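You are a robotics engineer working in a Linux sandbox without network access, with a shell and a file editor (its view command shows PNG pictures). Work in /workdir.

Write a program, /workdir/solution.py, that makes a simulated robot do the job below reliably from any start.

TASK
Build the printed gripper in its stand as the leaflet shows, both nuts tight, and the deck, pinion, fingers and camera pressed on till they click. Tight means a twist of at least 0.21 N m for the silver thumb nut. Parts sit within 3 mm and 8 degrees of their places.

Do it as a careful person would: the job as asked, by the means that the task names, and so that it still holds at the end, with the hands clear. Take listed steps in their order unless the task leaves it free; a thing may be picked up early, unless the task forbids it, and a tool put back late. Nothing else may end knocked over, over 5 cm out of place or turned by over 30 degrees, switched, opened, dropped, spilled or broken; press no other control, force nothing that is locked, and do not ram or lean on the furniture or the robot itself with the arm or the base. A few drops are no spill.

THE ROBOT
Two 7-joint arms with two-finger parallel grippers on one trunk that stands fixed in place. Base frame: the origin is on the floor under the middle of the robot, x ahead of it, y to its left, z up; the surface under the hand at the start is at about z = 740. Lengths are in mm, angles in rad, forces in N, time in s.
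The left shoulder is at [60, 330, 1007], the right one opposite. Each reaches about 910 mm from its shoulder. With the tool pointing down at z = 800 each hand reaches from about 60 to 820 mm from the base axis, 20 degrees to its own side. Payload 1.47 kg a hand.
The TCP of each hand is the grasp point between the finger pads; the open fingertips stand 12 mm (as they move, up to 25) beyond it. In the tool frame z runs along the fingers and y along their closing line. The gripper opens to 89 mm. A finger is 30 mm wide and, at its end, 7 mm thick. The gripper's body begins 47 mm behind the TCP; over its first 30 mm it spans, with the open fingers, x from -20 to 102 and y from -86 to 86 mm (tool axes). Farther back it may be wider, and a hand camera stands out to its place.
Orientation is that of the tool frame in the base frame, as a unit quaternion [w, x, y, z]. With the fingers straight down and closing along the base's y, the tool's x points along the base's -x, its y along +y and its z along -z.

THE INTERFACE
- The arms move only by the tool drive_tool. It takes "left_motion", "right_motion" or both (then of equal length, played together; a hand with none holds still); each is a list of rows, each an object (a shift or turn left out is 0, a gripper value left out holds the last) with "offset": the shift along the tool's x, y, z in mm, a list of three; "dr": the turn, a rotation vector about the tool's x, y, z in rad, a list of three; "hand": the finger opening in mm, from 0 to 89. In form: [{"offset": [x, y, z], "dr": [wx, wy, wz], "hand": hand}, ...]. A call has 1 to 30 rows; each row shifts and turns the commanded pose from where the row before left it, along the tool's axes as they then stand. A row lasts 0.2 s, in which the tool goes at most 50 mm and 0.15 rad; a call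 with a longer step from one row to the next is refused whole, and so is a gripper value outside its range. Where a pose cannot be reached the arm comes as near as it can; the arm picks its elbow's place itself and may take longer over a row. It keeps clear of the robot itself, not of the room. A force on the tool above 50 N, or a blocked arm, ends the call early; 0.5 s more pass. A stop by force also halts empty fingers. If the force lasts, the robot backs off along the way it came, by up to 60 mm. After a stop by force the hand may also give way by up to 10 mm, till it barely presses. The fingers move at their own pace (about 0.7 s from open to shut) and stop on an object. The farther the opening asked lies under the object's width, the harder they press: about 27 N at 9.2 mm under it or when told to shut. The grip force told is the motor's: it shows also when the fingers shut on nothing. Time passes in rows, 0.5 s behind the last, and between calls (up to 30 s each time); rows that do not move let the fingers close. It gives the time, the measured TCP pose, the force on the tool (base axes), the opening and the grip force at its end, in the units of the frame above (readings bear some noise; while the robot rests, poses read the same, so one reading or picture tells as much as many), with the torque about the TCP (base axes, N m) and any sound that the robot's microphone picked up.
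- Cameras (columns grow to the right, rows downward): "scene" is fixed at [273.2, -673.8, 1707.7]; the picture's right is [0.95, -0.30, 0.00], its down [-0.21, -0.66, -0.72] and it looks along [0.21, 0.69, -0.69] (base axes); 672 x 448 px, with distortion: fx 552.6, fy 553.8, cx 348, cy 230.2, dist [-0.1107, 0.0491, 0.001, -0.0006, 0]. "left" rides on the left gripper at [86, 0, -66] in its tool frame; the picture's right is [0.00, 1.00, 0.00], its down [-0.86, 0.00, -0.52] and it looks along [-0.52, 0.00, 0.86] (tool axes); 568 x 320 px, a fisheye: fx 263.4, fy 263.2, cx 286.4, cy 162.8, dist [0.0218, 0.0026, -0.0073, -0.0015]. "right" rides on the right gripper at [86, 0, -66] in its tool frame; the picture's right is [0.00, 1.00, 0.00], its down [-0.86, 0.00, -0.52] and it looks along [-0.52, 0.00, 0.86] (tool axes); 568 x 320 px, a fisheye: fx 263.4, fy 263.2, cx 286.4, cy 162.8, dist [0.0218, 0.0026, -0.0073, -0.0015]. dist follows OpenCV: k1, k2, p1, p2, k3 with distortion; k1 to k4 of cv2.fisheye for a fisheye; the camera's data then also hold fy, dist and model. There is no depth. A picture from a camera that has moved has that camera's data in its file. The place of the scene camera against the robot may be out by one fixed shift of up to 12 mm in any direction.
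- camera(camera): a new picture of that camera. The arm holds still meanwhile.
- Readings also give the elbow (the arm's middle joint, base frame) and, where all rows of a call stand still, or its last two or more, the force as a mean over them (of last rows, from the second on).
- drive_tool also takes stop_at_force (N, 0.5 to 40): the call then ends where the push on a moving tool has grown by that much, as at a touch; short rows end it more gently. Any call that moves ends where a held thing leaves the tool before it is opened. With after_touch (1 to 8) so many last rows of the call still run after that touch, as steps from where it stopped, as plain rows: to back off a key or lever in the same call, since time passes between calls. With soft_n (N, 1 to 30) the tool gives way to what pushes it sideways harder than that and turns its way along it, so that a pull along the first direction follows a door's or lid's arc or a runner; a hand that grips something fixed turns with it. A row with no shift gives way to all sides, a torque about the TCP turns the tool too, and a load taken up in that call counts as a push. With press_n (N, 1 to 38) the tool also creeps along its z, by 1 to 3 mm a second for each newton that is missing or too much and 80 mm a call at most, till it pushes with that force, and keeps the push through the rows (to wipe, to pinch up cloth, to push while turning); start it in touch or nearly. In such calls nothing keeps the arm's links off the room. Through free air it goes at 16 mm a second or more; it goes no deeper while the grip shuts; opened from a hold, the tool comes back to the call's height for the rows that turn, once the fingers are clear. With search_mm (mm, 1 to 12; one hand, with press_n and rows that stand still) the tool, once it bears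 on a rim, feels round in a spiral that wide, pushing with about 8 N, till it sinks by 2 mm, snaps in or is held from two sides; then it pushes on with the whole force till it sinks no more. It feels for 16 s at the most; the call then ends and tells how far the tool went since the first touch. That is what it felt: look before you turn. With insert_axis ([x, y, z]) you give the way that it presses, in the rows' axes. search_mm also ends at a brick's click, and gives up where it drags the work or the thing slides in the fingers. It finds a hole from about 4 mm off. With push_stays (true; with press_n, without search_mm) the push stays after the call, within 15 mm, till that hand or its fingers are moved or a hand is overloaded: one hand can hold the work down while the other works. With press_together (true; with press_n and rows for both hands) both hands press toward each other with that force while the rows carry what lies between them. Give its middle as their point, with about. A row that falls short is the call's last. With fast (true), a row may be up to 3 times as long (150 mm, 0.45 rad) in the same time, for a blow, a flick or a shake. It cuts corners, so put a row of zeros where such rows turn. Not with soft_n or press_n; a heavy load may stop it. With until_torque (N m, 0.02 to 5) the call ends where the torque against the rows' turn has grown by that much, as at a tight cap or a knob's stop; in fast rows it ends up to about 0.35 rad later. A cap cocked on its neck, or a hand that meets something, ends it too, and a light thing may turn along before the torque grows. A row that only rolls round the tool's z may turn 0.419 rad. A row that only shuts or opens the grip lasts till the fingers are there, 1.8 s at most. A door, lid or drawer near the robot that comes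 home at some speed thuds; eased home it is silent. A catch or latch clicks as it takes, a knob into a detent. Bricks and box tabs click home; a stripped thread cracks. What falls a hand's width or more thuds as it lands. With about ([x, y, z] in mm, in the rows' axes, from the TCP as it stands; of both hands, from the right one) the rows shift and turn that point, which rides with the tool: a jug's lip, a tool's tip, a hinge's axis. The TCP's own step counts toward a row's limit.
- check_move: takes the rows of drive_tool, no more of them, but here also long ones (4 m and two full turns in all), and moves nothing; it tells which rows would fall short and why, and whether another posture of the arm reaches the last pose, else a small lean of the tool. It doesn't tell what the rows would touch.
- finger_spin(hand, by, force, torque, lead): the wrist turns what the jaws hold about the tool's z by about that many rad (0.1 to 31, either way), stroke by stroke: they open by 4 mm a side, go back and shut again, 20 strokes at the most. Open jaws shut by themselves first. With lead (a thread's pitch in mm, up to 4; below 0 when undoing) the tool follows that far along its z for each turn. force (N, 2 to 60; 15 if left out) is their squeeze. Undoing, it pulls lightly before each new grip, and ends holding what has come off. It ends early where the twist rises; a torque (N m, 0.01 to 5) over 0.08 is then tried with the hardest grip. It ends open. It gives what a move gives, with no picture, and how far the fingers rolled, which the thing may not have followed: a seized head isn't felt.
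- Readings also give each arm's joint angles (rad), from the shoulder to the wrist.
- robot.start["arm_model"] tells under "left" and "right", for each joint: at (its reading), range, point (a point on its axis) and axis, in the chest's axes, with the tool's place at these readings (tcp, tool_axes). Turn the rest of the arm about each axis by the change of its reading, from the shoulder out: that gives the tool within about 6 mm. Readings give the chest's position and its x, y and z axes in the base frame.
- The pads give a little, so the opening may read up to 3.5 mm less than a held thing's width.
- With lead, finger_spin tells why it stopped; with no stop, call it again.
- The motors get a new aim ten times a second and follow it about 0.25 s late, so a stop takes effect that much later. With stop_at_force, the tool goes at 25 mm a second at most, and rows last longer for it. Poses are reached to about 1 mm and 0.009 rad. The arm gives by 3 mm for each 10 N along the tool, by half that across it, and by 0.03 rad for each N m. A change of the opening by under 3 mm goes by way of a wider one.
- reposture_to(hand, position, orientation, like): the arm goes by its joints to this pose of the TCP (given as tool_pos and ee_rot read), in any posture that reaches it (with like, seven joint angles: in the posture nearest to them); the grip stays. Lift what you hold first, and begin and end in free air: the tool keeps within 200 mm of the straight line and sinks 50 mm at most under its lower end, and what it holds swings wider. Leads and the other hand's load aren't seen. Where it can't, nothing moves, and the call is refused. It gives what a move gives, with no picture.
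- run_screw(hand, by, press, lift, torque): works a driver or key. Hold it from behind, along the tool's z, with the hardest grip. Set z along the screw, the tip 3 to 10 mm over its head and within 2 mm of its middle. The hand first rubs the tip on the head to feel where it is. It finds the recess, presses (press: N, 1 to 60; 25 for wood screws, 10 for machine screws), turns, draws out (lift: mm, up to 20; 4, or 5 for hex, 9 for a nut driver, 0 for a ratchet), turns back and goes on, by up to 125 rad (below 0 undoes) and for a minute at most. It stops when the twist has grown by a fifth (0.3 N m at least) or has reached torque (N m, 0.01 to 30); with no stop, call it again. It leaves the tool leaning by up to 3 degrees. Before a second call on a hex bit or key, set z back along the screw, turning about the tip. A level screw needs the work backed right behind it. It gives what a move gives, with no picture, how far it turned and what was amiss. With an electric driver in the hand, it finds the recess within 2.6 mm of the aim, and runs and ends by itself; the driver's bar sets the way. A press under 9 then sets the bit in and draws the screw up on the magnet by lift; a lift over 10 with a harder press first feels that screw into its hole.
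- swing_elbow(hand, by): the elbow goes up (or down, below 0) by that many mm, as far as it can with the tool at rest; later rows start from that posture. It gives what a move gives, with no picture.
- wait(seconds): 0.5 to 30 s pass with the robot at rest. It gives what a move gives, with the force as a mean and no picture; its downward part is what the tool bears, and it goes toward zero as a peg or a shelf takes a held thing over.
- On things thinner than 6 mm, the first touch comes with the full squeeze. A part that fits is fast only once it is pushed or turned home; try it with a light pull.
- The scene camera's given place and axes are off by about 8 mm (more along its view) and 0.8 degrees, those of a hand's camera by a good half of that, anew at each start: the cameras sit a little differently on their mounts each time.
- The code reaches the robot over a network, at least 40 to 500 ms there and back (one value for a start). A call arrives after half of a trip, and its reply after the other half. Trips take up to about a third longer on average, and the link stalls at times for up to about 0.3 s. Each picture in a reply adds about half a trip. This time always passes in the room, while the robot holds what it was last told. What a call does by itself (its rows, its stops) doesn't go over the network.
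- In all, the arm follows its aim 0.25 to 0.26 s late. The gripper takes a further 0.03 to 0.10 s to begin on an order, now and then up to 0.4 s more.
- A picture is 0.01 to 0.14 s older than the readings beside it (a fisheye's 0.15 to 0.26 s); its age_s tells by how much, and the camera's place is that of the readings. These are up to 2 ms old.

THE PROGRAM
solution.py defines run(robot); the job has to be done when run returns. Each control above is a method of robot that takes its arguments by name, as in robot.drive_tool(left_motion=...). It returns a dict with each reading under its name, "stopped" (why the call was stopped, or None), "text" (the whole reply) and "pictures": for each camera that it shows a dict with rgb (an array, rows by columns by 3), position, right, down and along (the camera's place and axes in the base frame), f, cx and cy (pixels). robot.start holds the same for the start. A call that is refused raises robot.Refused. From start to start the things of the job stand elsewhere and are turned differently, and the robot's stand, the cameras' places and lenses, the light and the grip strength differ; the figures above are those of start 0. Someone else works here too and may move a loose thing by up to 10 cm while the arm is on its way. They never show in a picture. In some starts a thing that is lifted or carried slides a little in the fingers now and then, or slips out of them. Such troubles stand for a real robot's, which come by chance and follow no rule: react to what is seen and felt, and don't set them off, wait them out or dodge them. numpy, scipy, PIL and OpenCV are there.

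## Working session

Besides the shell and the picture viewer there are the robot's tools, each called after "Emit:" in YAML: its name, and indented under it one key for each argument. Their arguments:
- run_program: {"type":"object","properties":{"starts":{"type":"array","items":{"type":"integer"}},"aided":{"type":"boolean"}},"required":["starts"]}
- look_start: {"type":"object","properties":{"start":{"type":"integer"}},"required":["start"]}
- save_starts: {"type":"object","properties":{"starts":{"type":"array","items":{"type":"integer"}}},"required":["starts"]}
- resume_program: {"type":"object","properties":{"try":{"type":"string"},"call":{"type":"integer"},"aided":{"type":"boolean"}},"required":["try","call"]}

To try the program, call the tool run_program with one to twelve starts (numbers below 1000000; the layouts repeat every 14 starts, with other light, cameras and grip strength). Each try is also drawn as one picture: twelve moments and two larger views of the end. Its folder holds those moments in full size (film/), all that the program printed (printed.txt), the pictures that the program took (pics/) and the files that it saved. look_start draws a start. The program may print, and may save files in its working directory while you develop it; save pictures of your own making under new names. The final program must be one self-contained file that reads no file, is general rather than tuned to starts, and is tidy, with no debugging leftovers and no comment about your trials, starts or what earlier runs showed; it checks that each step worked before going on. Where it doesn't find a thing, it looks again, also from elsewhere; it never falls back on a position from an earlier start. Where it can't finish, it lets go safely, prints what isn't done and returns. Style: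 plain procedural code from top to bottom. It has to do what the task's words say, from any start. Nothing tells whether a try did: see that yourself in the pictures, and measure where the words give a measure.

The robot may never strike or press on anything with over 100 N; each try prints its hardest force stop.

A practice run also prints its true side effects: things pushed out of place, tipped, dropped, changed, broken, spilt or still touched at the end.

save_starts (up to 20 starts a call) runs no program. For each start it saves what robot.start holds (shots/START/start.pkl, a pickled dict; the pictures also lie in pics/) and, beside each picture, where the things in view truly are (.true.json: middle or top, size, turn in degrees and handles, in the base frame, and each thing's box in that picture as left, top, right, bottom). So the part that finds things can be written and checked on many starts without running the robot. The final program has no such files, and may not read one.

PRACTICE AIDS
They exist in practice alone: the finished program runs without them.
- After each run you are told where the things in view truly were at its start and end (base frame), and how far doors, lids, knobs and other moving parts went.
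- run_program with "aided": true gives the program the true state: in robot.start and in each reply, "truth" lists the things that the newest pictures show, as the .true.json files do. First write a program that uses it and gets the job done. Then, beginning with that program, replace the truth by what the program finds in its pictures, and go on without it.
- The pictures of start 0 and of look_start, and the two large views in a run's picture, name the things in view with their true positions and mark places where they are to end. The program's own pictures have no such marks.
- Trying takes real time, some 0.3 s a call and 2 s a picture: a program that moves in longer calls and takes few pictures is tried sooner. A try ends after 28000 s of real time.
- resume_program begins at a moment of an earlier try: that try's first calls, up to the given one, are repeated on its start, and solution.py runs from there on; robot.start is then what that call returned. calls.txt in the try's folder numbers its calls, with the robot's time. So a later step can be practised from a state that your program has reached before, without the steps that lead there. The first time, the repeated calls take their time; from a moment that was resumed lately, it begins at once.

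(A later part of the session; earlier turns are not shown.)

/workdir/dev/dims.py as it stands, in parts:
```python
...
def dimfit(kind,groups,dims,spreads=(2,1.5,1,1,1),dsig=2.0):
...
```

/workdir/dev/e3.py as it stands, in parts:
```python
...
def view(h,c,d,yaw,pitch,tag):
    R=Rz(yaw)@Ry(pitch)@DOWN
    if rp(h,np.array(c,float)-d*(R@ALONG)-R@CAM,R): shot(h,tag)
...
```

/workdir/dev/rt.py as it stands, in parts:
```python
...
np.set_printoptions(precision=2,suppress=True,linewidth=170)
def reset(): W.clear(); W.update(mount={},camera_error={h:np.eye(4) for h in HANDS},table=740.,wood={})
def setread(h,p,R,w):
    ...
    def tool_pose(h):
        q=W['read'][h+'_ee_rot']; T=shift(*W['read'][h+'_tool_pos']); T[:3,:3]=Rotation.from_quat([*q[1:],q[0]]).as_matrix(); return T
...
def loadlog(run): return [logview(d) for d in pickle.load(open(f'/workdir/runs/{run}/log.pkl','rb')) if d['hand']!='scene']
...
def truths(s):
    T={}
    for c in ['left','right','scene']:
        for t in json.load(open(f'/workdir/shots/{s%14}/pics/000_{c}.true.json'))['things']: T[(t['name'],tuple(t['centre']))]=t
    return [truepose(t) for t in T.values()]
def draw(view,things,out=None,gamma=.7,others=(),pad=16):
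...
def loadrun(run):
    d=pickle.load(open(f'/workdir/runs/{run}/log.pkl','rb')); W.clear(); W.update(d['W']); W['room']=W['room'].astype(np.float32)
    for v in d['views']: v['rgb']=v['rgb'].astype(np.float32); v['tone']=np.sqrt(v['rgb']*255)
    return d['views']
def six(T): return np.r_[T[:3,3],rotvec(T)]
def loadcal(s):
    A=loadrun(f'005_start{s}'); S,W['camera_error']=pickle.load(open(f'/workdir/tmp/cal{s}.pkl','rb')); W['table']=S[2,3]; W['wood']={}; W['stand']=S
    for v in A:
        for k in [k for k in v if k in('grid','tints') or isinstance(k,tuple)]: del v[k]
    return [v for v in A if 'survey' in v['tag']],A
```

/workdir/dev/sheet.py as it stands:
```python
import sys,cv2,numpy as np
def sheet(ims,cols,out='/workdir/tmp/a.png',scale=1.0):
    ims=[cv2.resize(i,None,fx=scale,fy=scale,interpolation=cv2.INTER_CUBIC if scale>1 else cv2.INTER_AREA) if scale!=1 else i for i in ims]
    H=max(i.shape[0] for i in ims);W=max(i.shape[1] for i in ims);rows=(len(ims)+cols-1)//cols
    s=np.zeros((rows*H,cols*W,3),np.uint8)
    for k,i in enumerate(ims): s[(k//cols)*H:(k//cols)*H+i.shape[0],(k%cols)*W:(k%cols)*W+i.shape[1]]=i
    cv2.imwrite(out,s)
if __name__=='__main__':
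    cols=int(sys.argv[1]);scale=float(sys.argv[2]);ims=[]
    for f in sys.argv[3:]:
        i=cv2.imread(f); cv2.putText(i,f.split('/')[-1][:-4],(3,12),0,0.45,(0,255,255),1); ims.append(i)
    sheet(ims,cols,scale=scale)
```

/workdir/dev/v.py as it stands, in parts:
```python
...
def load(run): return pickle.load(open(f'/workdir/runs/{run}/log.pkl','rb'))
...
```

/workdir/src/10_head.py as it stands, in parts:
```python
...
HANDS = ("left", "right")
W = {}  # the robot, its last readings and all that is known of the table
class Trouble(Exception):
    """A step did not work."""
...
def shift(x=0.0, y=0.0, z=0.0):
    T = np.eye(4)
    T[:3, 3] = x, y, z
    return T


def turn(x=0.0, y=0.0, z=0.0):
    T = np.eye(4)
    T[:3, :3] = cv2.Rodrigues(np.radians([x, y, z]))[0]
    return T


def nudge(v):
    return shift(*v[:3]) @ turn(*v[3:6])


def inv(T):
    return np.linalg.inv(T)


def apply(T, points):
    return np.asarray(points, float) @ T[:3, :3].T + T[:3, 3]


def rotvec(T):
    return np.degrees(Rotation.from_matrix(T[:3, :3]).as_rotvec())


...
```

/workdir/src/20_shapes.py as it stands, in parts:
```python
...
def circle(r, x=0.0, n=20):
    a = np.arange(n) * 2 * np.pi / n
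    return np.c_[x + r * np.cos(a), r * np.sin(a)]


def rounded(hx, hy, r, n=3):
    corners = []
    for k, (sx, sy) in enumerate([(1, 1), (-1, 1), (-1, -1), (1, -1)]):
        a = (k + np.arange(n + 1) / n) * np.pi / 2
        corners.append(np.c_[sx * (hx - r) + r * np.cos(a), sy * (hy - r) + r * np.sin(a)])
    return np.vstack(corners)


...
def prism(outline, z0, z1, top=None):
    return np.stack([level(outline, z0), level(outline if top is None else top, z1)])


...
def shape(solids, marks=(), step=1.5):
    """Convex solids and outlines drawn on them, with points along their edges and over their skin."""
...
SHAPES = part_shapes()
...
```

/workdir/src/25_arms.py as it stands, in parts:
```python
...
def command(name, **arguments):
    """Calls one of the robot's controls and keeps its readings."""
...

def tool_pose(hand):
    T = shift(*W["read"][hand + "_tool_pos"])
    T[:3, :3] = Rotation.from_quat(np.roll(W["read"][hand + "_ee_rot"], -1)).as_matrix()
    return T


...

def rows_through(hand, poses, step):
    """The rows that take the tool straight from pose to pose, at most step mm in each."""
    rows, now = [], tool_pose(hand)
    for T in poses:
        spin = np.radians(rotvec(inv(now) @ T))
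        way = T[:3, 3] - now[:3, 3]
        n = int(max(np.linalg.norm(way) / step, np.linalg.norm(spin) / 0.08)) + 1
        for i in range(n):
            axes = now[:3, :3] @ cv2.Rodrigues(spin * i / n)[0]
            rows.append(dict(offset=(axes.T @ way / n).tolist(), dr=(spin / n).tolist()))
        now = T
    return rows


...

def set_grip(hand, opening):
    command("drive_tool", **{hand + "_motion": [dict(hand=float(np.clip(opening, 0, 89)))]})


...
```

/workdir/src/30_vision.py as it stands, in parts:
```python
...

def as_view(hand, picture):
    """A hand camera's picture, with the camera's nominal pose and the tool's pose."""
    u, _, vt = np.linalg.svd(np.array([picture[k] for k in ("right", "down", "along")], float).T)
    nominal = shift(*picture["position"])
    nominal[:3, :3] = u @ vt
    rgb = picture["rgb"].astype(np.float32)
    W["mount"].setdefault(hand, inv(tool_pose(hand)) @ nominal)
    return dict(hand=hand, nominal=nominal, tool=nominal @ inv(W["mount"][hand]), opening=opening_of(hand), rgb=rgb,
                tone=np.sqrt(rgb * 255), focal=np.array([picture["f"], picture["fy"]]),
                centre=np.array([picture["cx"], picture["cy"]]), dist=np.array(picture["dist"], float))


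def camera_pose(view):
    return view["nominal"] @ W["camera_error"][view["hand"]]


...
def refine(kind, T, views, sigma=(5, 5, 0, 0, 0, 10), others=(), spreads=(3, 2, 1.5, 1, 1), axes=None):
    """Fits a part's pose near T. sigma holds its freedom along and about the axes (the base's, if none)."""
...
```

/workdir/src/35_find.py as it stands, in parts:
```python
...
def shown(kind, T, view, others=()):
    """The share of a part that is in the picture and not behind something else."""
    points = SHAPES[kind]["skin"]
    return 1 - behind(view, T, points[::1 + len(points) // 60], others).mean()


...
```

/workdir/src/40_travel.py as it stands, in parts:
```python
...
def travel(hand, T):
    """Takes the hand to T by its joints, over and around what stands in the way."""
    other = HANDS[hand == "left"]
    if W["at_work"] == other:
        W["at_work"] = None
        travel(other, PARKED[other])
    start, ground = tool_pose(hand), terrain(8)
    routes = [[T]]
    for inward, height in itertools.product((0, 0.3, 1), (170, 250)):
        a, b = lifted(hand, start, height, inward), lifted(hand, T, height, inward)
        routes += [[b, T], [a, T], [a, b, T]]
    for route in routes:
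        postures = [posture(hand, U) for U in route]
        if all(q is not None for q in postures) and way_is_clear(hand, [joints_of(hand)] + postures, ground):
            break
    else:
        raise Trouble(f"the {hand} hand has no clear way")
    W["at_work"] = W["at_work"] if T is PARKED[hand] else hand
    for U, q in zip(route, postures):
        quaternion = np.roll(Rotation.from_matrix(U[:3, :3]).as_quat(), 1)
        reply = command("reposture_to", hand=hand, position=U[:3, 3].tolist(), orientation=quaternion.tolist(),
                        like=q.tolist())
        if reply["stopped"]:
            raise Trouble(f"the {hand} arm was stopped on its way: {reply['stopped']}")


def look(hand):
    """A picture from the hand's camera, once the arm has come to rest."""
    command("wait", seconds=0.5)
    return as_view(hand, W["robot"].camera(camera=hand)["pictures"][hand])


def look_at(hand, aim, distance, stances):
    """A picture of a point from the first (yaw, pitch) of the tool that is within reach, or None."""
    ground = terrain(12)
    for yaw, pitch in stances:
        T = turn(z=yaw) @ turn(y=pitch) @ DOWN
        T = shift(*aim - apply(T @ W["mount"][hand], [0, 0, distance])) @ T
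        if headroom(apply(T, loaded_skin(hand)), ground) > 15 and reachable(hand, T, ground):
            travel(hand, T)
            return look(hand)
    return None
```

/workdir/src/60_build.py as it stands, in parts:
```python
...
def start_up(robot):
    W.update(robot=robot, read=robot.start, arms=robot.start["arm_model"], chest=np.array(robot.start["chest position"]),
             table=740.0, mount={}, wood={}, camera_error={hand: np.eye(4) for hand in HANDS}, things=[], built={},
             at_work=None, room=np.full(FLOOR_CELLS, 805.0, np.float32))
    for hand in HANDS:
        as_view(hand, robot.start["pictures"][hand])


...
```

```bash
cd /workdir; cut -c1-200 runs/007_start3/dev.txt
```

```text
[1]   reposture r t=3.5 n=0  [330.2, -400.0, 1000.0] F [-0.5, 0.2, 0.7] M [0.03, 0.05, 0.0] w 88.8 0.0  
[2]   reposture l t=7.9 n=0  [605.9, 141.2, 879.2] F [-0.6, -0.5, -0.4] M [0.01, 0.05, 0.01] w 88.7 0.1  
rep                    [-0.1  0.2 -0.8] [ 0.11 -0.    0.  ]
wait                   [-0.2  0.1 -0.4] [-0.   -0.   -0.11]
(0, 0, 0) n1 r0        [-0.2  0.1 -0.4] [ 0.11 -0.   -0.11]
(0, 0, 0) n1 r3        [-0.2  0.1 -0.4] [ 0.11 -0.   -0.11]
(0, 0, -20) n4 r0      [ 0.2  0.1 -0.2] [ 0.11 -0.   -0.11]
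(0, 0, -20) n4 r0      [0.1 0.2 0. ] [ 0.11 -0.   -0.11]
(0, 0, 40) n4 r0       [1.7 0.3 0.7] [ 0.11 -0.   -0.11]
(0, 0, -40) n4 r0      [ 0.8 -0.7  0.6] [ 0.11 -0.   -0.11]
wait                   [ 0.6 -0.6  0.7] [-0.   -0.   -0.11]
(0.5, 0, 0) n1 r0      [0.4 0.4 0.6] [ 0.11 -0.   -0.11]
(0.5, 0, 0) n1 r0      [-0.1  0.4  0.5] [-0.   -0.   -0.11]
(0.5, 0, 0) n1 r0      [0.5 0.  0.7] [-0.   -0.   -0.11]
(0.5, 0, 0) n1 r0      [-0.3  0.2 -0.5] [ 0.11 -0.   -0.11]
(0.5, 0, 0) n1 r0      [-0.7  0.2 -0.4] [-0.   -0.   -0.11]
(0.5, 0, 0) n1 r0      [-0.3 -0.6 -0.4] [-0.   -0.   -0.11]
(-0.5, 0, 0) n1 r0     [-0.6 -0.2  0.9] [-0.   -0.11 -0.11]
(-0.5, 0, 0) n1 r0     [-1.1  0.6  0.3] [ 0.11 -0.   -0.11]
(-0.5, 0, 0) n1 r0     [-0.5  0.6  0.4] [-0.   -0.   -0.11]
(-0.5, 0, 0) n1 r0     [-0.5 -0.4  0.4] [ 0.11 -0.   -0.11]
(-0.5, 0, 0) n1 r0     [ 0.1 -0.2  0.5] [-0.   -0.   -0.11]
(-0.5, 0, 0) n1 r0     [ 0.5 -0.2  0.5] [-0.   -0.   -0.11]
(0, 0.5, 0) n1 r0      [ 0.5 -0.8  0.5] [-0.   -0.   -0.11]
(0, 0.5, 0) n1 r0      [-0.1  0.1  0.5] [-0.   -0.   -0.11]
(0, 0.5, 0) n1 r0      [-0.5  0.9  0.5] [-0.   -0.   -0.11]
(0, 0.5, 0) n1 r0      [-0.4  0.4 -0.6] [ 0.11 -0.   -0.11]
(0, 0.5, 0) n1 r0      [-0.5 -0.2 -0.5] [-0.   -0.   -0.11]
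(0, 0.5, 0) n1 r0      [ 0.   0.6 -1.3] [-0.   -0.   -0.11]
(0, -0.5, 0) n1 r0     [-0.6  0.  -1.6] [-0.   -0.   -0.11]
(0, -0.5, 0) n1 r0     [-0.3  0.5 -0.4] [-0.   -0.11 -0.11]
(0, -0.5, 0) n1 r0     [-0.8  0.  -0.3] [ 0.11 -0.   -0.11]
(0, -0.5, 0) n1 r0     [-0.7  0.6 -0.2] [-0.   -0.   -0.11]
(0, -0.5, 0) n1 r0     [ 0.   0.6 -0.5] [ 0.11 -0.   -0.11]
(0, -0.5, 0) n1 r0     [-0.5  0.1 -0.3] [ 0.11 -0.   -0.11]
(0, 0, 1) n1 r0        [-0.5  0.2 -0.3] [-0.   -0.11 -0.11]
(0, 0, 1) n1 r0        [-0.5  0.2  0.9] [-0.   -0.11 -0.11]
(0, 0, 1) n1 r0        [-0.6  0.3 -0.3] [-0.   -0.   -0.11]
(0, 0, 1) n1 r0        [-0.3  0.4  0.5] [-0.   -0.11 -0.11]
(0, 0, 1) n1 r0        [ 0.7  0.  -0.3] [-0.   -0.11 -0.11]
(0, 0, 1) n1 r0        [-0.4  0.2 -0.3] [-0.   -0.   -0.11]
(0, 0, -1) n1 r0       [-0.3  0.1  0.7] [-0.   -0.   -0.11]
(0, 0, -1) n1 r0       [ 0.1 -1.2  0.6] [-0.   -0.   -0.11]
(0, 0, -1) n1 r0       [ 0.1 -1.   0.7] [ 0.11 -0.   -0.11]
(0, 0, -1) n1 r0       [ 0.1 -1.2  0.4] [ 0.11 -0.   -0.11]
(0, 0, -1) n1 r0       [ 0.6 -0.2  0.5] [ 0.11 -0.   -0.11]
(0, 0, -1) n1 r0       [0.  0.1 0.4] [ 0.11 -0.   -0.11]
(0, 0, -1) n1 r0       [-0.5 -0.9  0.1] [ 0.11 -0.   -0.11]
(0, 0, -1) n1 r0       [ 0.2  0.3 -0.4] [ 0.11 -0.   -0.11]
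(0, 0, 20) n20 r0      [0.3 0.6 0.5] [-0.   -0.11 -0.11]
(0, 0, -20) n20 r0     [-0.2  0.2 -0.8] [ 0.11 -0.   -0.11]
(0, 0, 20) n20 r0      [ 0.2 -0.2  0.1] [-0.   -0.11 -0.11]
(0, 0, -20) n20 r0     [-0.3  0.1  0.3] [ 0.11 -0.   -0.11]
[3]   reposture l t=74.4 n=0  [605.9, 140.9, 839.6] F [0.0, -0.3, 0.1] M [-0.01, 0.03, -0.01] w 88.7 0.0  
rep                    [-0.1 -0.1 -0.4] [-0.   -0.11 -0.11]
[4]   reposture l t=75.3 n=0  [605.8, 140.9, 839.4] F [0.8, 1.1, -0.5] M [0.04, 0.01, 0.02] w 88.7 0.1  
rep                    [-0.9 -0.1 -0.6] [ 0.11 -0.   -0.11]
[5]   reposture l t=76.3 n=0  [607.9, 141.3, 839.8] F [-0.5, 0.5, -0.7] M [0.02, -0.04, 0.01] w 88.7 0.1  
rep                    [ 0.5  0.3 -0.2] [ 0.11 -0.   -0.11]
time_s: 76.3
left_tool_pos: [607.9, 141.3, 839.8]
left_ee_rot: [-0.001, 1.0, -0.001, 0.0]
left_force: [-0.5, 0.5, -0.7]
left_moment: [0.02, -0.04, 0.01]
left_grip_width: 88.7
left_finger_force: 0.1
left_joint angles: [0.335, 0.501, -0.003, 1.74, 0.0, 0.901, 0.33]
left_elbow: [235.7, 267.3, 1238.1]
right_tool_pos: [330.3, -399.9, 1000.1]
right_ee_rot: [0.0, 1.0, 0.001, 0.0]
right_force: [0.4, 0.0, -0.3]
right_moment: [0.0, 0.01, 0.0]
right_grip_width: 88.8
right_finger_force: 0.1
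right_joint angles: [-0.239, -0.695, -0.01, 2.541, -0.007, 1.295, -0.248]
right_elbow: [-84.6, -296.4, 1268.3]
chest position: [-0.2, -0.1, 1007.1]
chest axes: [[1.0, 0.0, 0.0001], [0.0, 1.0, 0.0], [-0.0001, 0.0, 1.0]]
```

```bash
cd /workdir/dev; cat > g1.py <<'E'
from rt import *
L=[d for d in pickle.load(open('/workdir/runs/003_start2/log.pkl','rb')) if d['hand']=='left']
for d in L[:14]:
    p,R=d['poses']['left']; print(R.T@(np.array(d['position'])-p), np.array(d['position']), p)
for s in range(6):
    st=pickle.load(open(f'/workdir/shots/{s}/start.pkl','rb')); W['read']=st
    print(s,[apply(inv(tool_pose(h)),st['pictures'][h]['position']) for h in HANDS])
V=loadrun('006_start3')
print(six(W['mount']['left']), six(W['camera_error']['left']))
for v in V[18:]: print(v['tag'], six(v['tool']))
ims=[]
for i,T in ((18,V[19]['things']),(19,None),(20,None),(21,None)):
    v=V[i]; th=[t for t in V[i+1 if i<20 else i+(i==21)]['things'] if t['kind']=='case'][0]
    P=th['pose'] if i in (18,21) else v['tool']@th['in_hand']
    ims.append(draw(v,[('case',P)],460))
cv2.imwrite('/workdir/tmp/o.png',np.vstack([np.hstack(ims[:2]),np.hstack(ims[2:])]))
E
python3 g1.py
```

```text
[ 87.4   -1.53 -66.14] [556.7 390.3 840.1] [594.8 288.4 826.7]
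[ 86.3   -1.33 -66.6 ] [615.5 301.  856.7] [616.9 214.7 790.1]
[ 85.79   0.04 -66.98] [613.6 234.6 899. ] [574.3 234.9 797.5]
[ 84.97  -0.23 -66.16] [680.4 236.6 859. ] [595.7 235.8 792.5]
[ 85.99  -0.04 -68.34] [668.4  76.1 837.9] [631.8 178.5 822.4]
[ 86.4   0.7 -66.6] [614.5 169.4 859.8] [615.2 255.8 793.2]
[ 86.93   0.32 -67.15] [459.3 178.2 839. ] [561.6 215.6 824.8]
[ 87.62  -0.15 -66.45] [333.1 332.8 886.7] [412.2 369.5 819.7]
[ 87.21   1.22 -66.76] [301.4 264.3 839.2] [379.1 340.7 825.4]
[ 86.03   1.54 -66.3 ] [430.1 296.  886.1] [394.9 374.6 819.9]
[ 85.15   0.92 -66.21] [494.9 265.1 838.6] [420.2 341.5 823.8]
[ 85.11  -0.09 -66.84] [399.4 363.7 917.7] [365.1 347.8 816.3]
[ 84.04  -1.15 -66.22] [466.3 393.1 885.8] [390.  356.  820.6]
[ 85.43  -0.61 -66.23] [495.4 462.4 836.5] [420.1 386.4 821. ]
0 [array([ 85.7,   1. , -66.8]), array([ 85.8,   0.4, -65.7])]
1 [array([ 87.3,  -0.6, -66.8]), array([ 86.6 ,  -0.53, -65.8 ])]
2 [array([ 87.2,  -0.4, -66.6]), array([ 87.1,  -0.3, -65.8])]
3 [array([ 86.2,   1.1, -66.9]), array([ 86.27,   0.3 , -65.87])]
4 [array([ 87.4,   0.6, -66.7]), array([ 86.6,  -0.1, -66.1])]
5 [array([ 86.27,  -1.43, -66.97]), array([ 86.3,  -0.5, -65.7])]
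[ 86.2    1.1  -66.9  -24.53 -24.41  87.55] [-4.84  0.83  9.44 -0.11  0.01 -0.01]
18:case [ 479.57   -6.66  825.22 -179.48   -8.69   -0.38]
19:case [ 478.77   -8.78  783.52 -179.52   -8.67   -0.39]
20:case [ 606.76  145.69  816.45 -179.55    0.17   -0.48]
21:case [ 606.62  144.13  834.38 -179.78    0.18   -0.03]
22:motor [599.19 -32.9  815.36 167.98  64.55   0.18]
```

View /workdir/tmp/o.png

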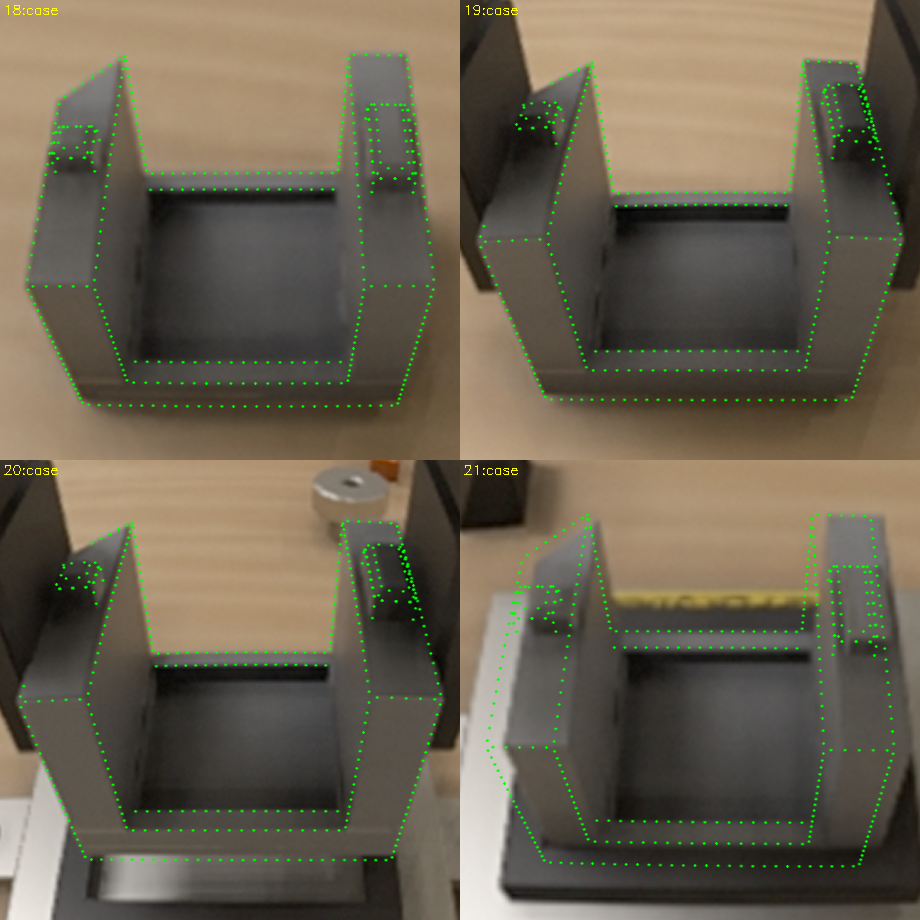

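```bash
cd /workdir/dev; cat > g1.py <<'E'
from rt import *
for run in ('003_start2','004_start0','004_start6'):
  for hand in HANDS:
    L=[d for d in pickle.load(open(f'/workdir/runs/{run}/log.pkl','rb')) if d['hand']==hand]
    print(run,hand,len(L))
    for d in L[::max(1,len(L)//9)]:
        p,R=d['poses'][hand]; C=np.array([d[k] for k in ('right','down','along')]).T
        M=np.eye(4); M[:3,:3]=R.T@C
        print(np.array(d['position'])-p-R@[86,0,-66], np.round(p), round(np.degrees(np.arctan2(R[1,0],R[0,0]))), rotvec(M))
E
python3 g1.py; python3 -c "
import json;print(json.load(open('/workdir/start0/pics/000_left.json')))"
```

```text
003_start2 left 102
[-1.87  0.69 -0.58] [595. 288. 827.] 110 [-24.48 -24.36  87.4 ]
[-1.13 -0.43  0.25] [365. 348. 816.] 25 [-24.52 -24.6   87.52]
[-0.66 -1.05  1.11] [597. 383. 861.] -41 [-24.37 -24.28  87.58]
[-1.95  0.9  -0.5 ] [690. 412. 828.] 162 [-24.44 -24.24  87.49]
[-0.88 -0.09 -1.43] [653.  83. 836.] 9 [-24.52 -24.52  87.56]
[-1.06  0.31  0.45] [576. 186. 795.] -163 [-24.36 -24.4   87.5 ]
[-0.84  1.08  0.55] [475. 114. 794.] 88 [-24.52 -24.34  87.44]
[-0.48 -0.44  0.64] [427. 172. 864.] -52 [-24.47 -24.33  87.51]
[-0.57 -0.33  0.71] [429. 108. 793.] -66 [-24.43 -24.28  87.5 ]
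[-0.21  1.    0.8 ] [386. -11. 824.] 22 [-24.51 -24.28  87.45]
003_start2 right 0
004_start0 left 16
[1.12 1.1  0.93] [ 615.  330. 1021.] 0 [-24.45 -24.56  87.45]
[1.02 0.71 0.96] [ 450.  265. 1022.] -90 [-24.51 -24.39  87.59]
[1.2  0.73 1.09] [ 612.   53. 1022.] -30 [-24.49 -24.42  87.5 ]
[0.48 0.74 0.91] [582. 107. 834.] -135 [-24.35 -24.32  87.47]
[0.95 0.61 0.88] [585. 106. 834.] -90 [-24.5  -24.35  87.49]
[0.74 0.64 0.89] [585. 141. 828.] -90 [-24.55 -24.34  87.59]
[1.11 0.3  0.86] [588. 107. 834.] -45 [-24.42 -24.42  87.53]
[1.27 1.2  0.87] [589. 110. 834.] 0 [-24.44 -24.41  87.49]
[1.15 0.93 1.09] [553. 110. 828.] 0 [-24.3  -24.46  87.54]
[1.28 1.34 0.88] [588. 113. 834.] 45 [-24.32 -24.49  87.47]
[0.8  1.49 1.16] [585. 114. 834.] 90 [-24.35 -24.46  87.46]
[1.04 1.26 1.18] [585.  78. 828.] 90 [-24.3  -24.39  87.56]
[0.8  0.95 0.93] [582. 113. 834.] 135 [-24.33 -24.33  87.5 ]
[0.61 1.51 0.37] [568. 138. 828.] 120 [-24.41 -24.38  87.54]
[0.84 0.59 0.81] [568.  82. 827.] -120 [-24.54 -24.38  87.65]
[0.84 0.59 0.81] [568.  82. 827.] -120 [-24.54 -24.38  87.65]
004_start0 right 9
[0.1  0.59 0.31] [ 634.  -97. 1021.] 20 [-24.35 -24.36  87.54]
[ 0.4   0.58 -0.12] [ 450.  -35. 1021.] 90 [-24.35 -24.43  87.54]
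[ 0.34 -0.2  -0.3 ] [585. 106. 834.] -90 [-24.53 -24.38  87.44]
[ 0.23 -0.19 -0.25] [585.  78. 827.] -90 [-24.47 -24.39  87.5 ]
[ 0.53  0.37 -0.05] [599.  96. 832.] -45 [-24.52 -24.32  87.59]
[ 0.6   0.24 -0.38] [568. 110. 832.] 0 [-24.37 -24.58  87.59]
[0.59 0.36 0.14] [563.  88. 827.] 45 [-24.33 -24.49  87.58]
[ 0.32  0.68 -0.38] [585.  85. 830.] 90 [-24.32 -24.41  87.6 ]
[-0.1   0.68 -0.38] [561. 118. 829.] 160 [-24.27 -24.23  87.64]
004_start6 left 16
[1.6  0.25 0.92] [ 615.  330. 1022.] 0 [-24.43 -24.35  87.57]
[ 1.   -0.35  0.9 ] [ 450.  266. 1021.] -90 [-24.38 -24.37  87.54]
[1.54 0.29 1.02] [ 612.   52. 1021.] -30 [-24.55 -24.37  87.62]
[1.13 0.06 1.07] [609. 187. 834.] -135 [-24.33 -24.44  87.65]
[ 1.4 -0.2  0.7] [612. 186. 834.] -90 [-24.44 -24.39  87.61]
[ 1.22 -0.3   1.12] [612. 222. 828.] -90 [-24.38 -24.43  87.53]
[ 1.33 -0.18  0.97] [616. 187. 834.] -45 [-24.36 -24.35  87.67]
[1.6 0.3 0.8] [617. 190. 834.] 0 [-24.41 -24.37  87.6 ]
[1.28 0.33 1.18] [581. 190. 828.] 0 [-24.35 -24.34  87.6 ]
[1.46 0.25 1.07] [616. 193. 834.] 45 [-24.32 -24.38  87.64]
[1.19 0.8  0.7 ] [612. 194. 834.] 90 [-24.35 -24.48  87.54]
[1.32 0.63 1.16] [612. 159. 828.] 90 [-24.39 -24.4   87.56]
[1.46 0.75 0.91] [608. 193. 834.] 135 [-24.37 -24.41  87.65]
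[1.16 0.59 0.42] [596. 218. 827.] 120 [-24.41 -24.43  87.58]
[1.01 0.13 0.7 ] [596. 162. 828.] -120 [-24.36 -24.47  87.52]
[1.01 0.13 0.7 ] [596. 162. 828.] -120 [-24.36 -24.47  87.52]
004_start6 right 7
[0.97 0.3  0.  ] [ 634.  -95. 1021.] 20 [-24.46 -24.48  87.6 ]
[ 0.29  0.31 -0.06] [ 450.  -35. 1021.] 90 [-24.46 -24.33  87.52]
[ 0.47 -0.34 -0.4 ] [612. 157. 828.] -90 [-24.37 -24.25  87.59]
[ 0.9   0.19 -0.28] [595. 190. 832.] 0 [-24.48 -24.46  87.61]
[ 0.57  0.42 -0.18] [590. 168. 828.] 45 [-24.35 -24.46  87.58]
[0.57 0.33 0.08] [612. 165. 831.] 90 [-24.36 -24.35  87.55]
[-0.3   0.06 -0.48] [588. 199. 830.] 160 [-24.52 -24.44  87.54]
{'position': [329.1, 337.2, 1141.3], 'right': [-0.0017, 1.0, 0.0006], 'down': [0.8564, 0.0011, 0.5162], 'along': [0.5162, 0.0013, -0.8564], 'f': 263.4, 'cx': 286.4, 'cy': 162.8, 'fy': 263.2, 'dist': [0.0218, 0.0026, -0.0073, -0.0015], 'model': 'fisheye', 'age_s': 0.204}
```

```bash
cd /workdir; python3 - <<'E'
import re
p='src/25_arms.py'; s=open(p).read()
s=s.replace('''def tool_pose(hand):
    T = shift(*W["read"][hand + "_tool_pos"])
''','''def tool_pose(hand):
    """The tool's pose as its camera has it: the arm's own readings are out by a millimetre or two."""
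    T = shift(*W["read"][hand + "_tool_pos"] + W["bias"][hand])
''')
a=s.index('def rows_through'); b=s.index('def set_grip')
s=s[:a]+'''def aim_of(hand):
    """The pose that the arm was last told to hold, from which its next row starts."""
    return shift(*W["bias"][hand]) @ W["aim"][hand] if hand in W["aim"] else tool_pose(hand)


def move(hand, T, step=20.0, rest=0, **options):
    """Moves the tool straight to T, step mm in a row, and rests for some rows. Returns why it was stopped, or None."""
    start = aim_of(hand)
    way, spin = T[:3, 3] - start[:3, 3], np.radians(rotvec(inv(start) @ T))
    n = int(max(np.linalg.norm(way) / step, np.linalg.norm(spin) / 0.08)) + 1
    rows = [dict(offset=(way / n @ start[:3, :3] @ cv2.Rodrigues(spin * i / n)[0]).tolist(), dr=(spin / n).tolist())
            for i in range(n)] + [dict(offset=[0, 0, 0])] * rest
    for first in range(0, len(rows), 30):
        stopped = command("drive_tool", **{hand + "_motion": rows[first:first + 30]}, **options)["stopped"]
        if stopped:
            share = (tool_pose(hand) - start)[:3, 3] @ way / max(way @ way, 1e-6)
            T = shift(*way * share) @ start @ turn(*np.degrees(spin) * np.clip(share, 0, 1))
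            break
    W["aim"][hand] = shift(*-W["bias"][hand]) @ T
    return stopped


'''+s[b:]
open(p,'w').write(s)
p='src/30_vision.py'; s=open(p).read()
s=s.replace('''def as_view(hand, picture):''','''MOUNT = shift(86.4, 0, -66) @ turn(y=-31.08) @ turn(z=90)  # a hand camera's nominal pose in its tool's frame


def as_view(hand, picture):''')
s=s.replace('''    W["mount"].setdefault(hand, inv(tool_pose(hand)) @ nominal)
''','').replace('inv(W["mount"][hand])','inv(MOUNT)')
open(p,'w').write(s)
p='src/40_travel.py'; s=open(p).read()
s=s.replace('''        quaternion = np.roll(Rotation.from_matrix(U[:3, :3]).as_quat(), 1)
        reply = command("reposture_to", hand=hand, position=U[:3, 3].tolist(), orientation=quaternion.tolist(),
                        like=q.tolist())
        if reply["stopped"]:
            raise Trouble(f"the {hand} arm was stopped on its way: {reply['stopped']}")
''','''        aim = shift(*-W["bias"][hand]) @ U
        quaternion = np.roll(Rotation.from_matrix(aim[:3, :3]).as_quat(), 1)
        reply = command("reposture_to", hand=hand, position=aim[:3, 3].tolist(), orientation=quaternion.tolist(),
                        like=q.tolist())
        W["aim"].pop(hand, None)
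        if reply["stopped"]:
            raise Trouble(f"the {hand} arm was stopped on its way: {reply['stopped']}")
        W["aim"][hand] = aim
''')
s=s.replace('''    return as_view(hand, W["robot"].camera(camera=hand)["pictures"][hand])
''','''    view = as_view(hand, W["robot"].camera(camera=hand)["pictures"][hand])
    W["bias"][hand] = view["tool"][:3, 3] - W["read"][hand + "_tool_pos"]
    return view
''').replace('W["mount"][hand]','MOUNT')
open(p,'w').write(s)
p='src/60_build.py'; s=open(p).read()
s=s.replace('''table=740.0, mount={}, wood={},''','''table=740.0, aim={}, bias={hand: np.zeros(3) for hand in HANDS}, wood={},''').replace('''    for hand in HANDS:
        as_view(hand, robot.start["pictures"][hand])
''','')
open(p,'w').write(s)
p='dev/rt.py'; s=open(p).read()
s=s.replace("W.update(mount={},","W.update(bias={h:np.zeros(3) for h in HANDS},aim={},").replace("W.clear(); W.update(d['W']);","reset(); W.update(d['W']);")
open(p,'w').write(s)
E
cat dev/dims.py dev/c4.py dev/sheet.py; cd dev; cat > g2.py <<'E'
from rt import *
V=loadrun('006_start3'); v=V[22]
ims=[draw(v,[('motor',[t for t in v['things'] if t['kind']=='motor'][0]['pose'])],460)]
V=loadrun('006_start6'); v=V[22]
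ims+=[draw(v,[('motor',[t for t in v['things'] if t['kind']=='motor'][0]['pose'])],460)]
cv2.imwrite('/workdir/tmp/o.png',np.hstack(ims))
reset(); print([ (i,v['tag']) for i,v in enumerate(loadlog('003_start2'))])
E
python3 g2.py
```

```text
"""generic dimension fit: groups = [(n_params, sigma, frames(x)->list of to_camera, views, poses, others)], dims=[(axis,value,sym)]"""
from rt import *
def dimfit(kind,groups,dims,spreads=(2,1.5,1,1,1),dsig=2.0):
    nd=len(dims); d=np.zeros(nd); X=[np.zeros(len(g['sigma'])) for g in groups]
    def basis(P):
        B=np.zeros((nd,len(P),3))
        for j,(ax,val,*sym) in enumerate(dims):
            if ax=='r':
                c=np.array([sym[0] if sym else 0,0]); q=P[:,:2]-c; r=np.linalg.norm(q,axis=1); m=(r<val+0.02)&(r>val*0.96); B[j,m,:2]=q[m]/r[m,None]
            else:
                a='xyz'.index(ax); B[j,np.abs(P[:,a]-val)<0.02,a]=1
                if sym: B[j,np.abs(P[:,a]+val)<0.02,a]=-1
        return B
    S=[[(v,)+visible_edges(kind,T,v,g.get('others',())) for v,T in zip(g['views'],g['poses'])] for g in groups]
    for sp in spreads:
        Hd=np.eye(nd)/dsig**2; gd=-d/dsig**2; back=[]; sup=[]; cnt=np.zeros(nd)
        for g,x,sights in zip(groups,X,S):
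            sig=np.array(g['sigma'],float); free=np.flatnonzero(sig); n=len(free); H=np.zeros((n+nd,n+nd)); b=np.zeros(n+nd)
            H[:n,:n]=np.diag(sig[free]**-2.); b[:n]=-x[free]/sig[free]**2
            now=g['frames'](x); var=[g['frames'](x+0.01*np.eye(len(x))[j]) for j in free]
            for i,(v,P0,al) in enumerate(sights):
                if len(P0)<5: continue
                B=basis(P0); P=P0+np.tensordot(d,B,1); uv,nr=edge_pixels(v,now[i],P,al); miss,con=nearest_edges(v,uv,nr,sp)
                w=np.clip((con-2)/15,0,1)/(1+(2*miss/sp)**2)**2
                J=np.array([np.sum((pixels(v,apply(f[i],P))-uv)*nr,1)/0.01 for f in var]+[np.sum((pixels(v,apply(now[i],P+0.01*Bj))-uv)*nr,1)/0.01 for Bj in B])
                H+=(J*w)@J.T; b+=J@(w*miss); sup.append(np.clip((con-2)/6,0,1)*np.exp(-.5*(miss/.7)**2)); cnt+=(np.abs(J[n:])*w).sum(1)
            Hi=np.linalg.inv(H[:n,:n]); Hd+=H[n:,n:]-H[n:,:n]@Hi@H[:n,n:]; gd+=b[n:]-H[n:,:n]@Hi@b[:n]; back.append((free,Hi,H[:n,n:],b[:n]))
        dd=np.linalg.solve(Hd,gd); d+=dd
        for x,(free,Hi,C,b) in zip(X,back): x[free]+=Hi@(b-C@dd)
    print(kind,'support',np.concatenate(sup).mean().round(3),' '.join(f'{a[0]}{a[1]}->{a[1]+e:.2f}({int(c)})' for a,e,c in zip(dims,d,cnt)))
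    return X
from dims import *
G=[]
for s in range(12):
    A=loadrun(f'005_start{s}'); C=[v for v in A if 'stand' in v['tag'] and v['hand']=='left']
    S,E=pickle.load(open(f'/workdir/tmp/cal{s}.pkl','rb'))
    if abs(S[2,3]-740)>1.6: continue
    for v in C: v['nominal']=v['nominal']@E['left']
    G.append(dict(views=C,poses=[S]*len(C),sigma=[8,8,2,.05,.05,2,4,4,4,.5,.5,.5],S=S,frames=lambda x,C=C,S=S:[inv(v['nominal']@nudge(x[6:]))@S@nudge(x) for v in C]))
X=dimfit('stand',G,[('x',49.4,1),('y',41.4,1),('x',70,1),('y',11.7,1),('x',36,1),('y',30,1),('x',28.6,1),('y',22.6,1),('z',16),('z',4.3),('z',0)],(2,2,1.5,1.5,1,1,1,1))
print(np.array([six(g['S']@nudge(x))[[0,1,2,5]] for g,x in zip(G,X)]))
import sys,cv2,numpy as np
def sheet(ims,cols,out='/workdir/tmp/a.png',scale=1.0):
    ims=[cv2.resize(i,None,fx=scale,fy=scale,interpolation=cv2.INTER_CUBIC if scale>1 else cv2.INTER_AREA) if scale!=1 else i for i in ims]
    H=max(i.shape[0] for i in ims);W=max(i.shape[1] for i in ims);rows=(len(ims)+cols-1)//cols
    s=np.zeros((rows*H,cols*W,3),np.uint8)
    for k,i in enumerate(ims): s[(k//cols)*H:(k//cols)*H+i.shape[0],(k%cols)*W:(k%cols)*W+i.shape[1]]=i
    cv2.imwrite(out,s)
if __name__=='__main__':
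    cols=int(sys.argv[1]);scale=float(sys.argv[2]);ims=[]
    for f in sys.argv[3:]:
        i=cv2.imread(f); cv2.putText(i,f.split('/')[-1][:-4],(3,12),0,0.45,(0,255,255),1); ims.append(i)
    sheet(ims,cols,scale=scale)
[(0, 'stand_3_-30'), (1, 'stand_3_0'), (2, 'stand_2_31'), (3, 'stand_2_0'), (4, 'stand_1_-30'), (5, 'stand_1_0'), (6, 'stand_0_-30'), (7, 'case_2_0'), (8, 'case_2_-30'), (9, 'case_3_0'), (10, 'case_3_-30'), (11, 'case_0_31'), (12, 'case_0_0'), (13, 'case_0_-30'), (14, 'case_1_0'), (15, 'case_1_-30'), (16, 'rack_1_-30'), (17, 'rack_1_0'), (18, 'rack_0_-30'), (19, 'rack_0_31'), (20, 'rack_0_0'), (21, 'rack_3_-30'), (22, 'rack_3_0'), (23, 'rack_2_-30'), (24, 'rack_2_31'), (25, 'rack_2_0'), (26, 'motor_3_-30'), (27, 'deck_1_0'), (28, 'deck_1_-30'), (29, 'deck_2_0'), (30, 'deck_2_31'), (31, 'deck_3_0'), (32, 'deck_0_0'), (33, 'deck_0_-30'), (34, 'cover_0_-30'), (35, 'cover_0_0'), (36, 'cover_3_0'), (37, 'cover_2_31'), (38, 'cover_2_0'), (39, 'cover_1_-30'), (40, 'mast_1_0'), (41, 'mast_1_-30'), (42, 'mast_2_31'), (43, 'mast_2_0'), (44, 'mast_3_0'), (45, 'mast_0_0'), (46, 'mast_0_-30'), (47, 'camera_1_-30'), (48, 'camera_1_0'), (49, 'camera_0_31'), (50, 'camera_0_0'), (51, 'camera_3_0'), (52, 'camera_2_-30'), (53, 'camera_2_0'), (54, 'pinion_0_0'), (55, 'pinion_0_31'), (56, 'pinion_0_-30'), (57, 'pinion_1_0'), (58, 'pinion_1_-30'), (59, 'pinion_2_0'), (60, 'pinion_2_31'), (61, 'pinion_2_-30'), (62, 'pinion_3_0'), (63, 'pinion_3_-30'), (64, 'nut_2_-30'), (65, 'nut_2_31'), (66, 'nut_2_0'), (67, 'nut_1_-30'), (68, 'nut_1_0'), (69, 'nut_0_-30'), (70, 'nut_0_31'), (71, 'nut_0_0'), (72, 'nut_3_-30'), (73, 'nut_3_0'), (74, 'board_0_-30'), (75, 'board_1_0'), (76, 'board_1_-30'), (77, 'board_2_0'), (78, 'board_2_31'), (79, 'board_2_-30'), (80, 'board_3_0'), (81, 'board_3_-30'),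 (82, 'tip_1_-30'), (83, 'tip_1_0'), (84, 'tip_0_-30'), (85, 'tip_0_31'), (86, 'tip_0_0'), (87, 'tip_3_-30'), (88, 'tip_3_0'), (89, 'tip_2_-30'), (90, 'tip_2_31'), (91, 'tip_2_0'), (92, 'finger_0_0'), (93, 'finger_0_31'), (94, 'finger_0_-30'), (95, 'finger_1_0'), (96, 'finger_1_-30'), (97, 'finger_2_0'), (98, 'finger_2_31'), (99, 'finger_2_-30'), (100, 'finger_3_0'), (101, 'finger_3_-30')]
```

View /workdir/tmp/o.png

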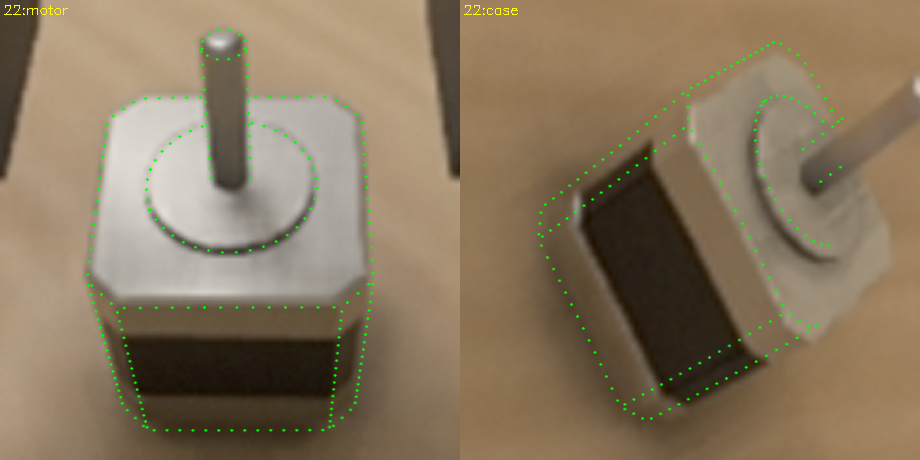

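```bash
cd /workdir/dev; cat > g3.py <<'E'
from dims import *
import sys
def motor(h=17.6,c=4,z1=8,z2=26,z3=34,hb=17.3,top=60):
    return shape([prism(rounded(h,h,c,1),0,z1),prism(rounded(hb,hb,c+1,1),z1,z2),prism(rounded(h,h,c,1),z2,z3), prism(circle(11), z3, 36), prism(circle(2.5, n=12), 36, top)], step=2)
SHAPES['motor']=motor()
G=[];D=[]
for run,s in [('006_start3',3),('006_start6',6)]+[(f'005_start{s}',s) for s in range(12)]:
    if run.startswith('005'): _,A=loadcal(s)
    else: A=loadrun(run)
    T=[T for k,T in truths(s) if k=='motor'][0]; T[2,3]=W['table']
    for v in A: v['nominal']=camera_pose(v)
    W['camera_error']={h:np.eye(4) for h in HANDS}
    C=[v for v in A if v['hand']=='left' and shown('motor',T,v)>.95]
    C=sorted(C,key=lambda v:np.linalg.norm(v['nominal'][:3,3]-T[:3,3]))[:5]
    if not C: continue
    U,sup=refine('motor',T,C,(2,2,0,0,0,2),spreads=(3,2,2,1,1))
    print(run,len(C),int(np.linalg.norm(C[0]['nominal'][:3,3]-T[:3,3])),six(inv(T)@U),round(sup,2))
    G.append(dict(views=C,poses=[U]*len(C),sigma=[2,2,0.01,0,0,2],frames=lambda x,C=C,S=U:[inv(v['nominal'])@S@nudge(x) for v in C]))
    D.append(draw(C[0],[('motor',U)],300))
dimfit('motor',G,[('x',17.6,1),('y',17.6,1),('x',13.6,1),('y',13.6,1),('x',17.3,1),('y',17.3,1),('z',0),('z',8),('z',26),('z',34),('z',36),('z',60),('r',11),('r',2.5)],(2,2,1.5,1.5,1,1,1))
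sheet(D[:8],4,'/workdir/tmp/o.png')
E
python3 g3.py
```

```text
006_start3 5 158 [-0.22  0.59  0.    0.    0.   -0.07] 0.63
006_start6 5 171 [ 1.28 -0.07  0.    0.    0.   -1.52] 0.46
005_start0 5 189 [ 0.64  0.83  0.    0.    0.   -0.17] 0.65
005_start1 5 300 [-1.46 -0.33  0.    0.    0.   -0.13] 0.53
005_start2 4 376 [0.89 0.7  0.   0.   0.   0.48] 0.67
005_start3 5 261 [-0.32  0.79  0.    0.    0.    0.01] 0.67
005_start4 5 308 [-1.1   0.64  0.    0.    0.    0.62] 0.7
005_start5 5 275 [ 1.35 -0.52  0.    0.    0.    0.25] 0.66
005_start6 5 251 [ 1.37  0.26  0.    0.    0.   -1.14] 0.55
005_start7 5 244 [-0.94  0.62  0.    0.    0.    0.72] 0.54
005_start8 5 194 [ 0.68  0.68  0.    0.    0.   -0.25] 0.67
005_start9 5 305 [-0.19  0.03  0.    0.    0.    0.3 ] 0.68
005_start10 5 203 [-0.   -1.09  0.    0.    0.    0.41] 0.62
005_start11 5 232 [-0.81 -0.79  0.    0.    0.   -0.44] 0.6
motor support 0.697 x17.6->17.26(1923) y17.6->17.37(1736) x13.6->13.63(172) y13.6->13.54(175) x17.3->17.24(424) y17.3->17.33(251) z0->1.30(248) z8->9.47(479) z26->25.79(526) z34->33.78(932) z36->36.53(411) z60->59.66(127) r11->11.05(667) r2.5->2.36(1097)
```

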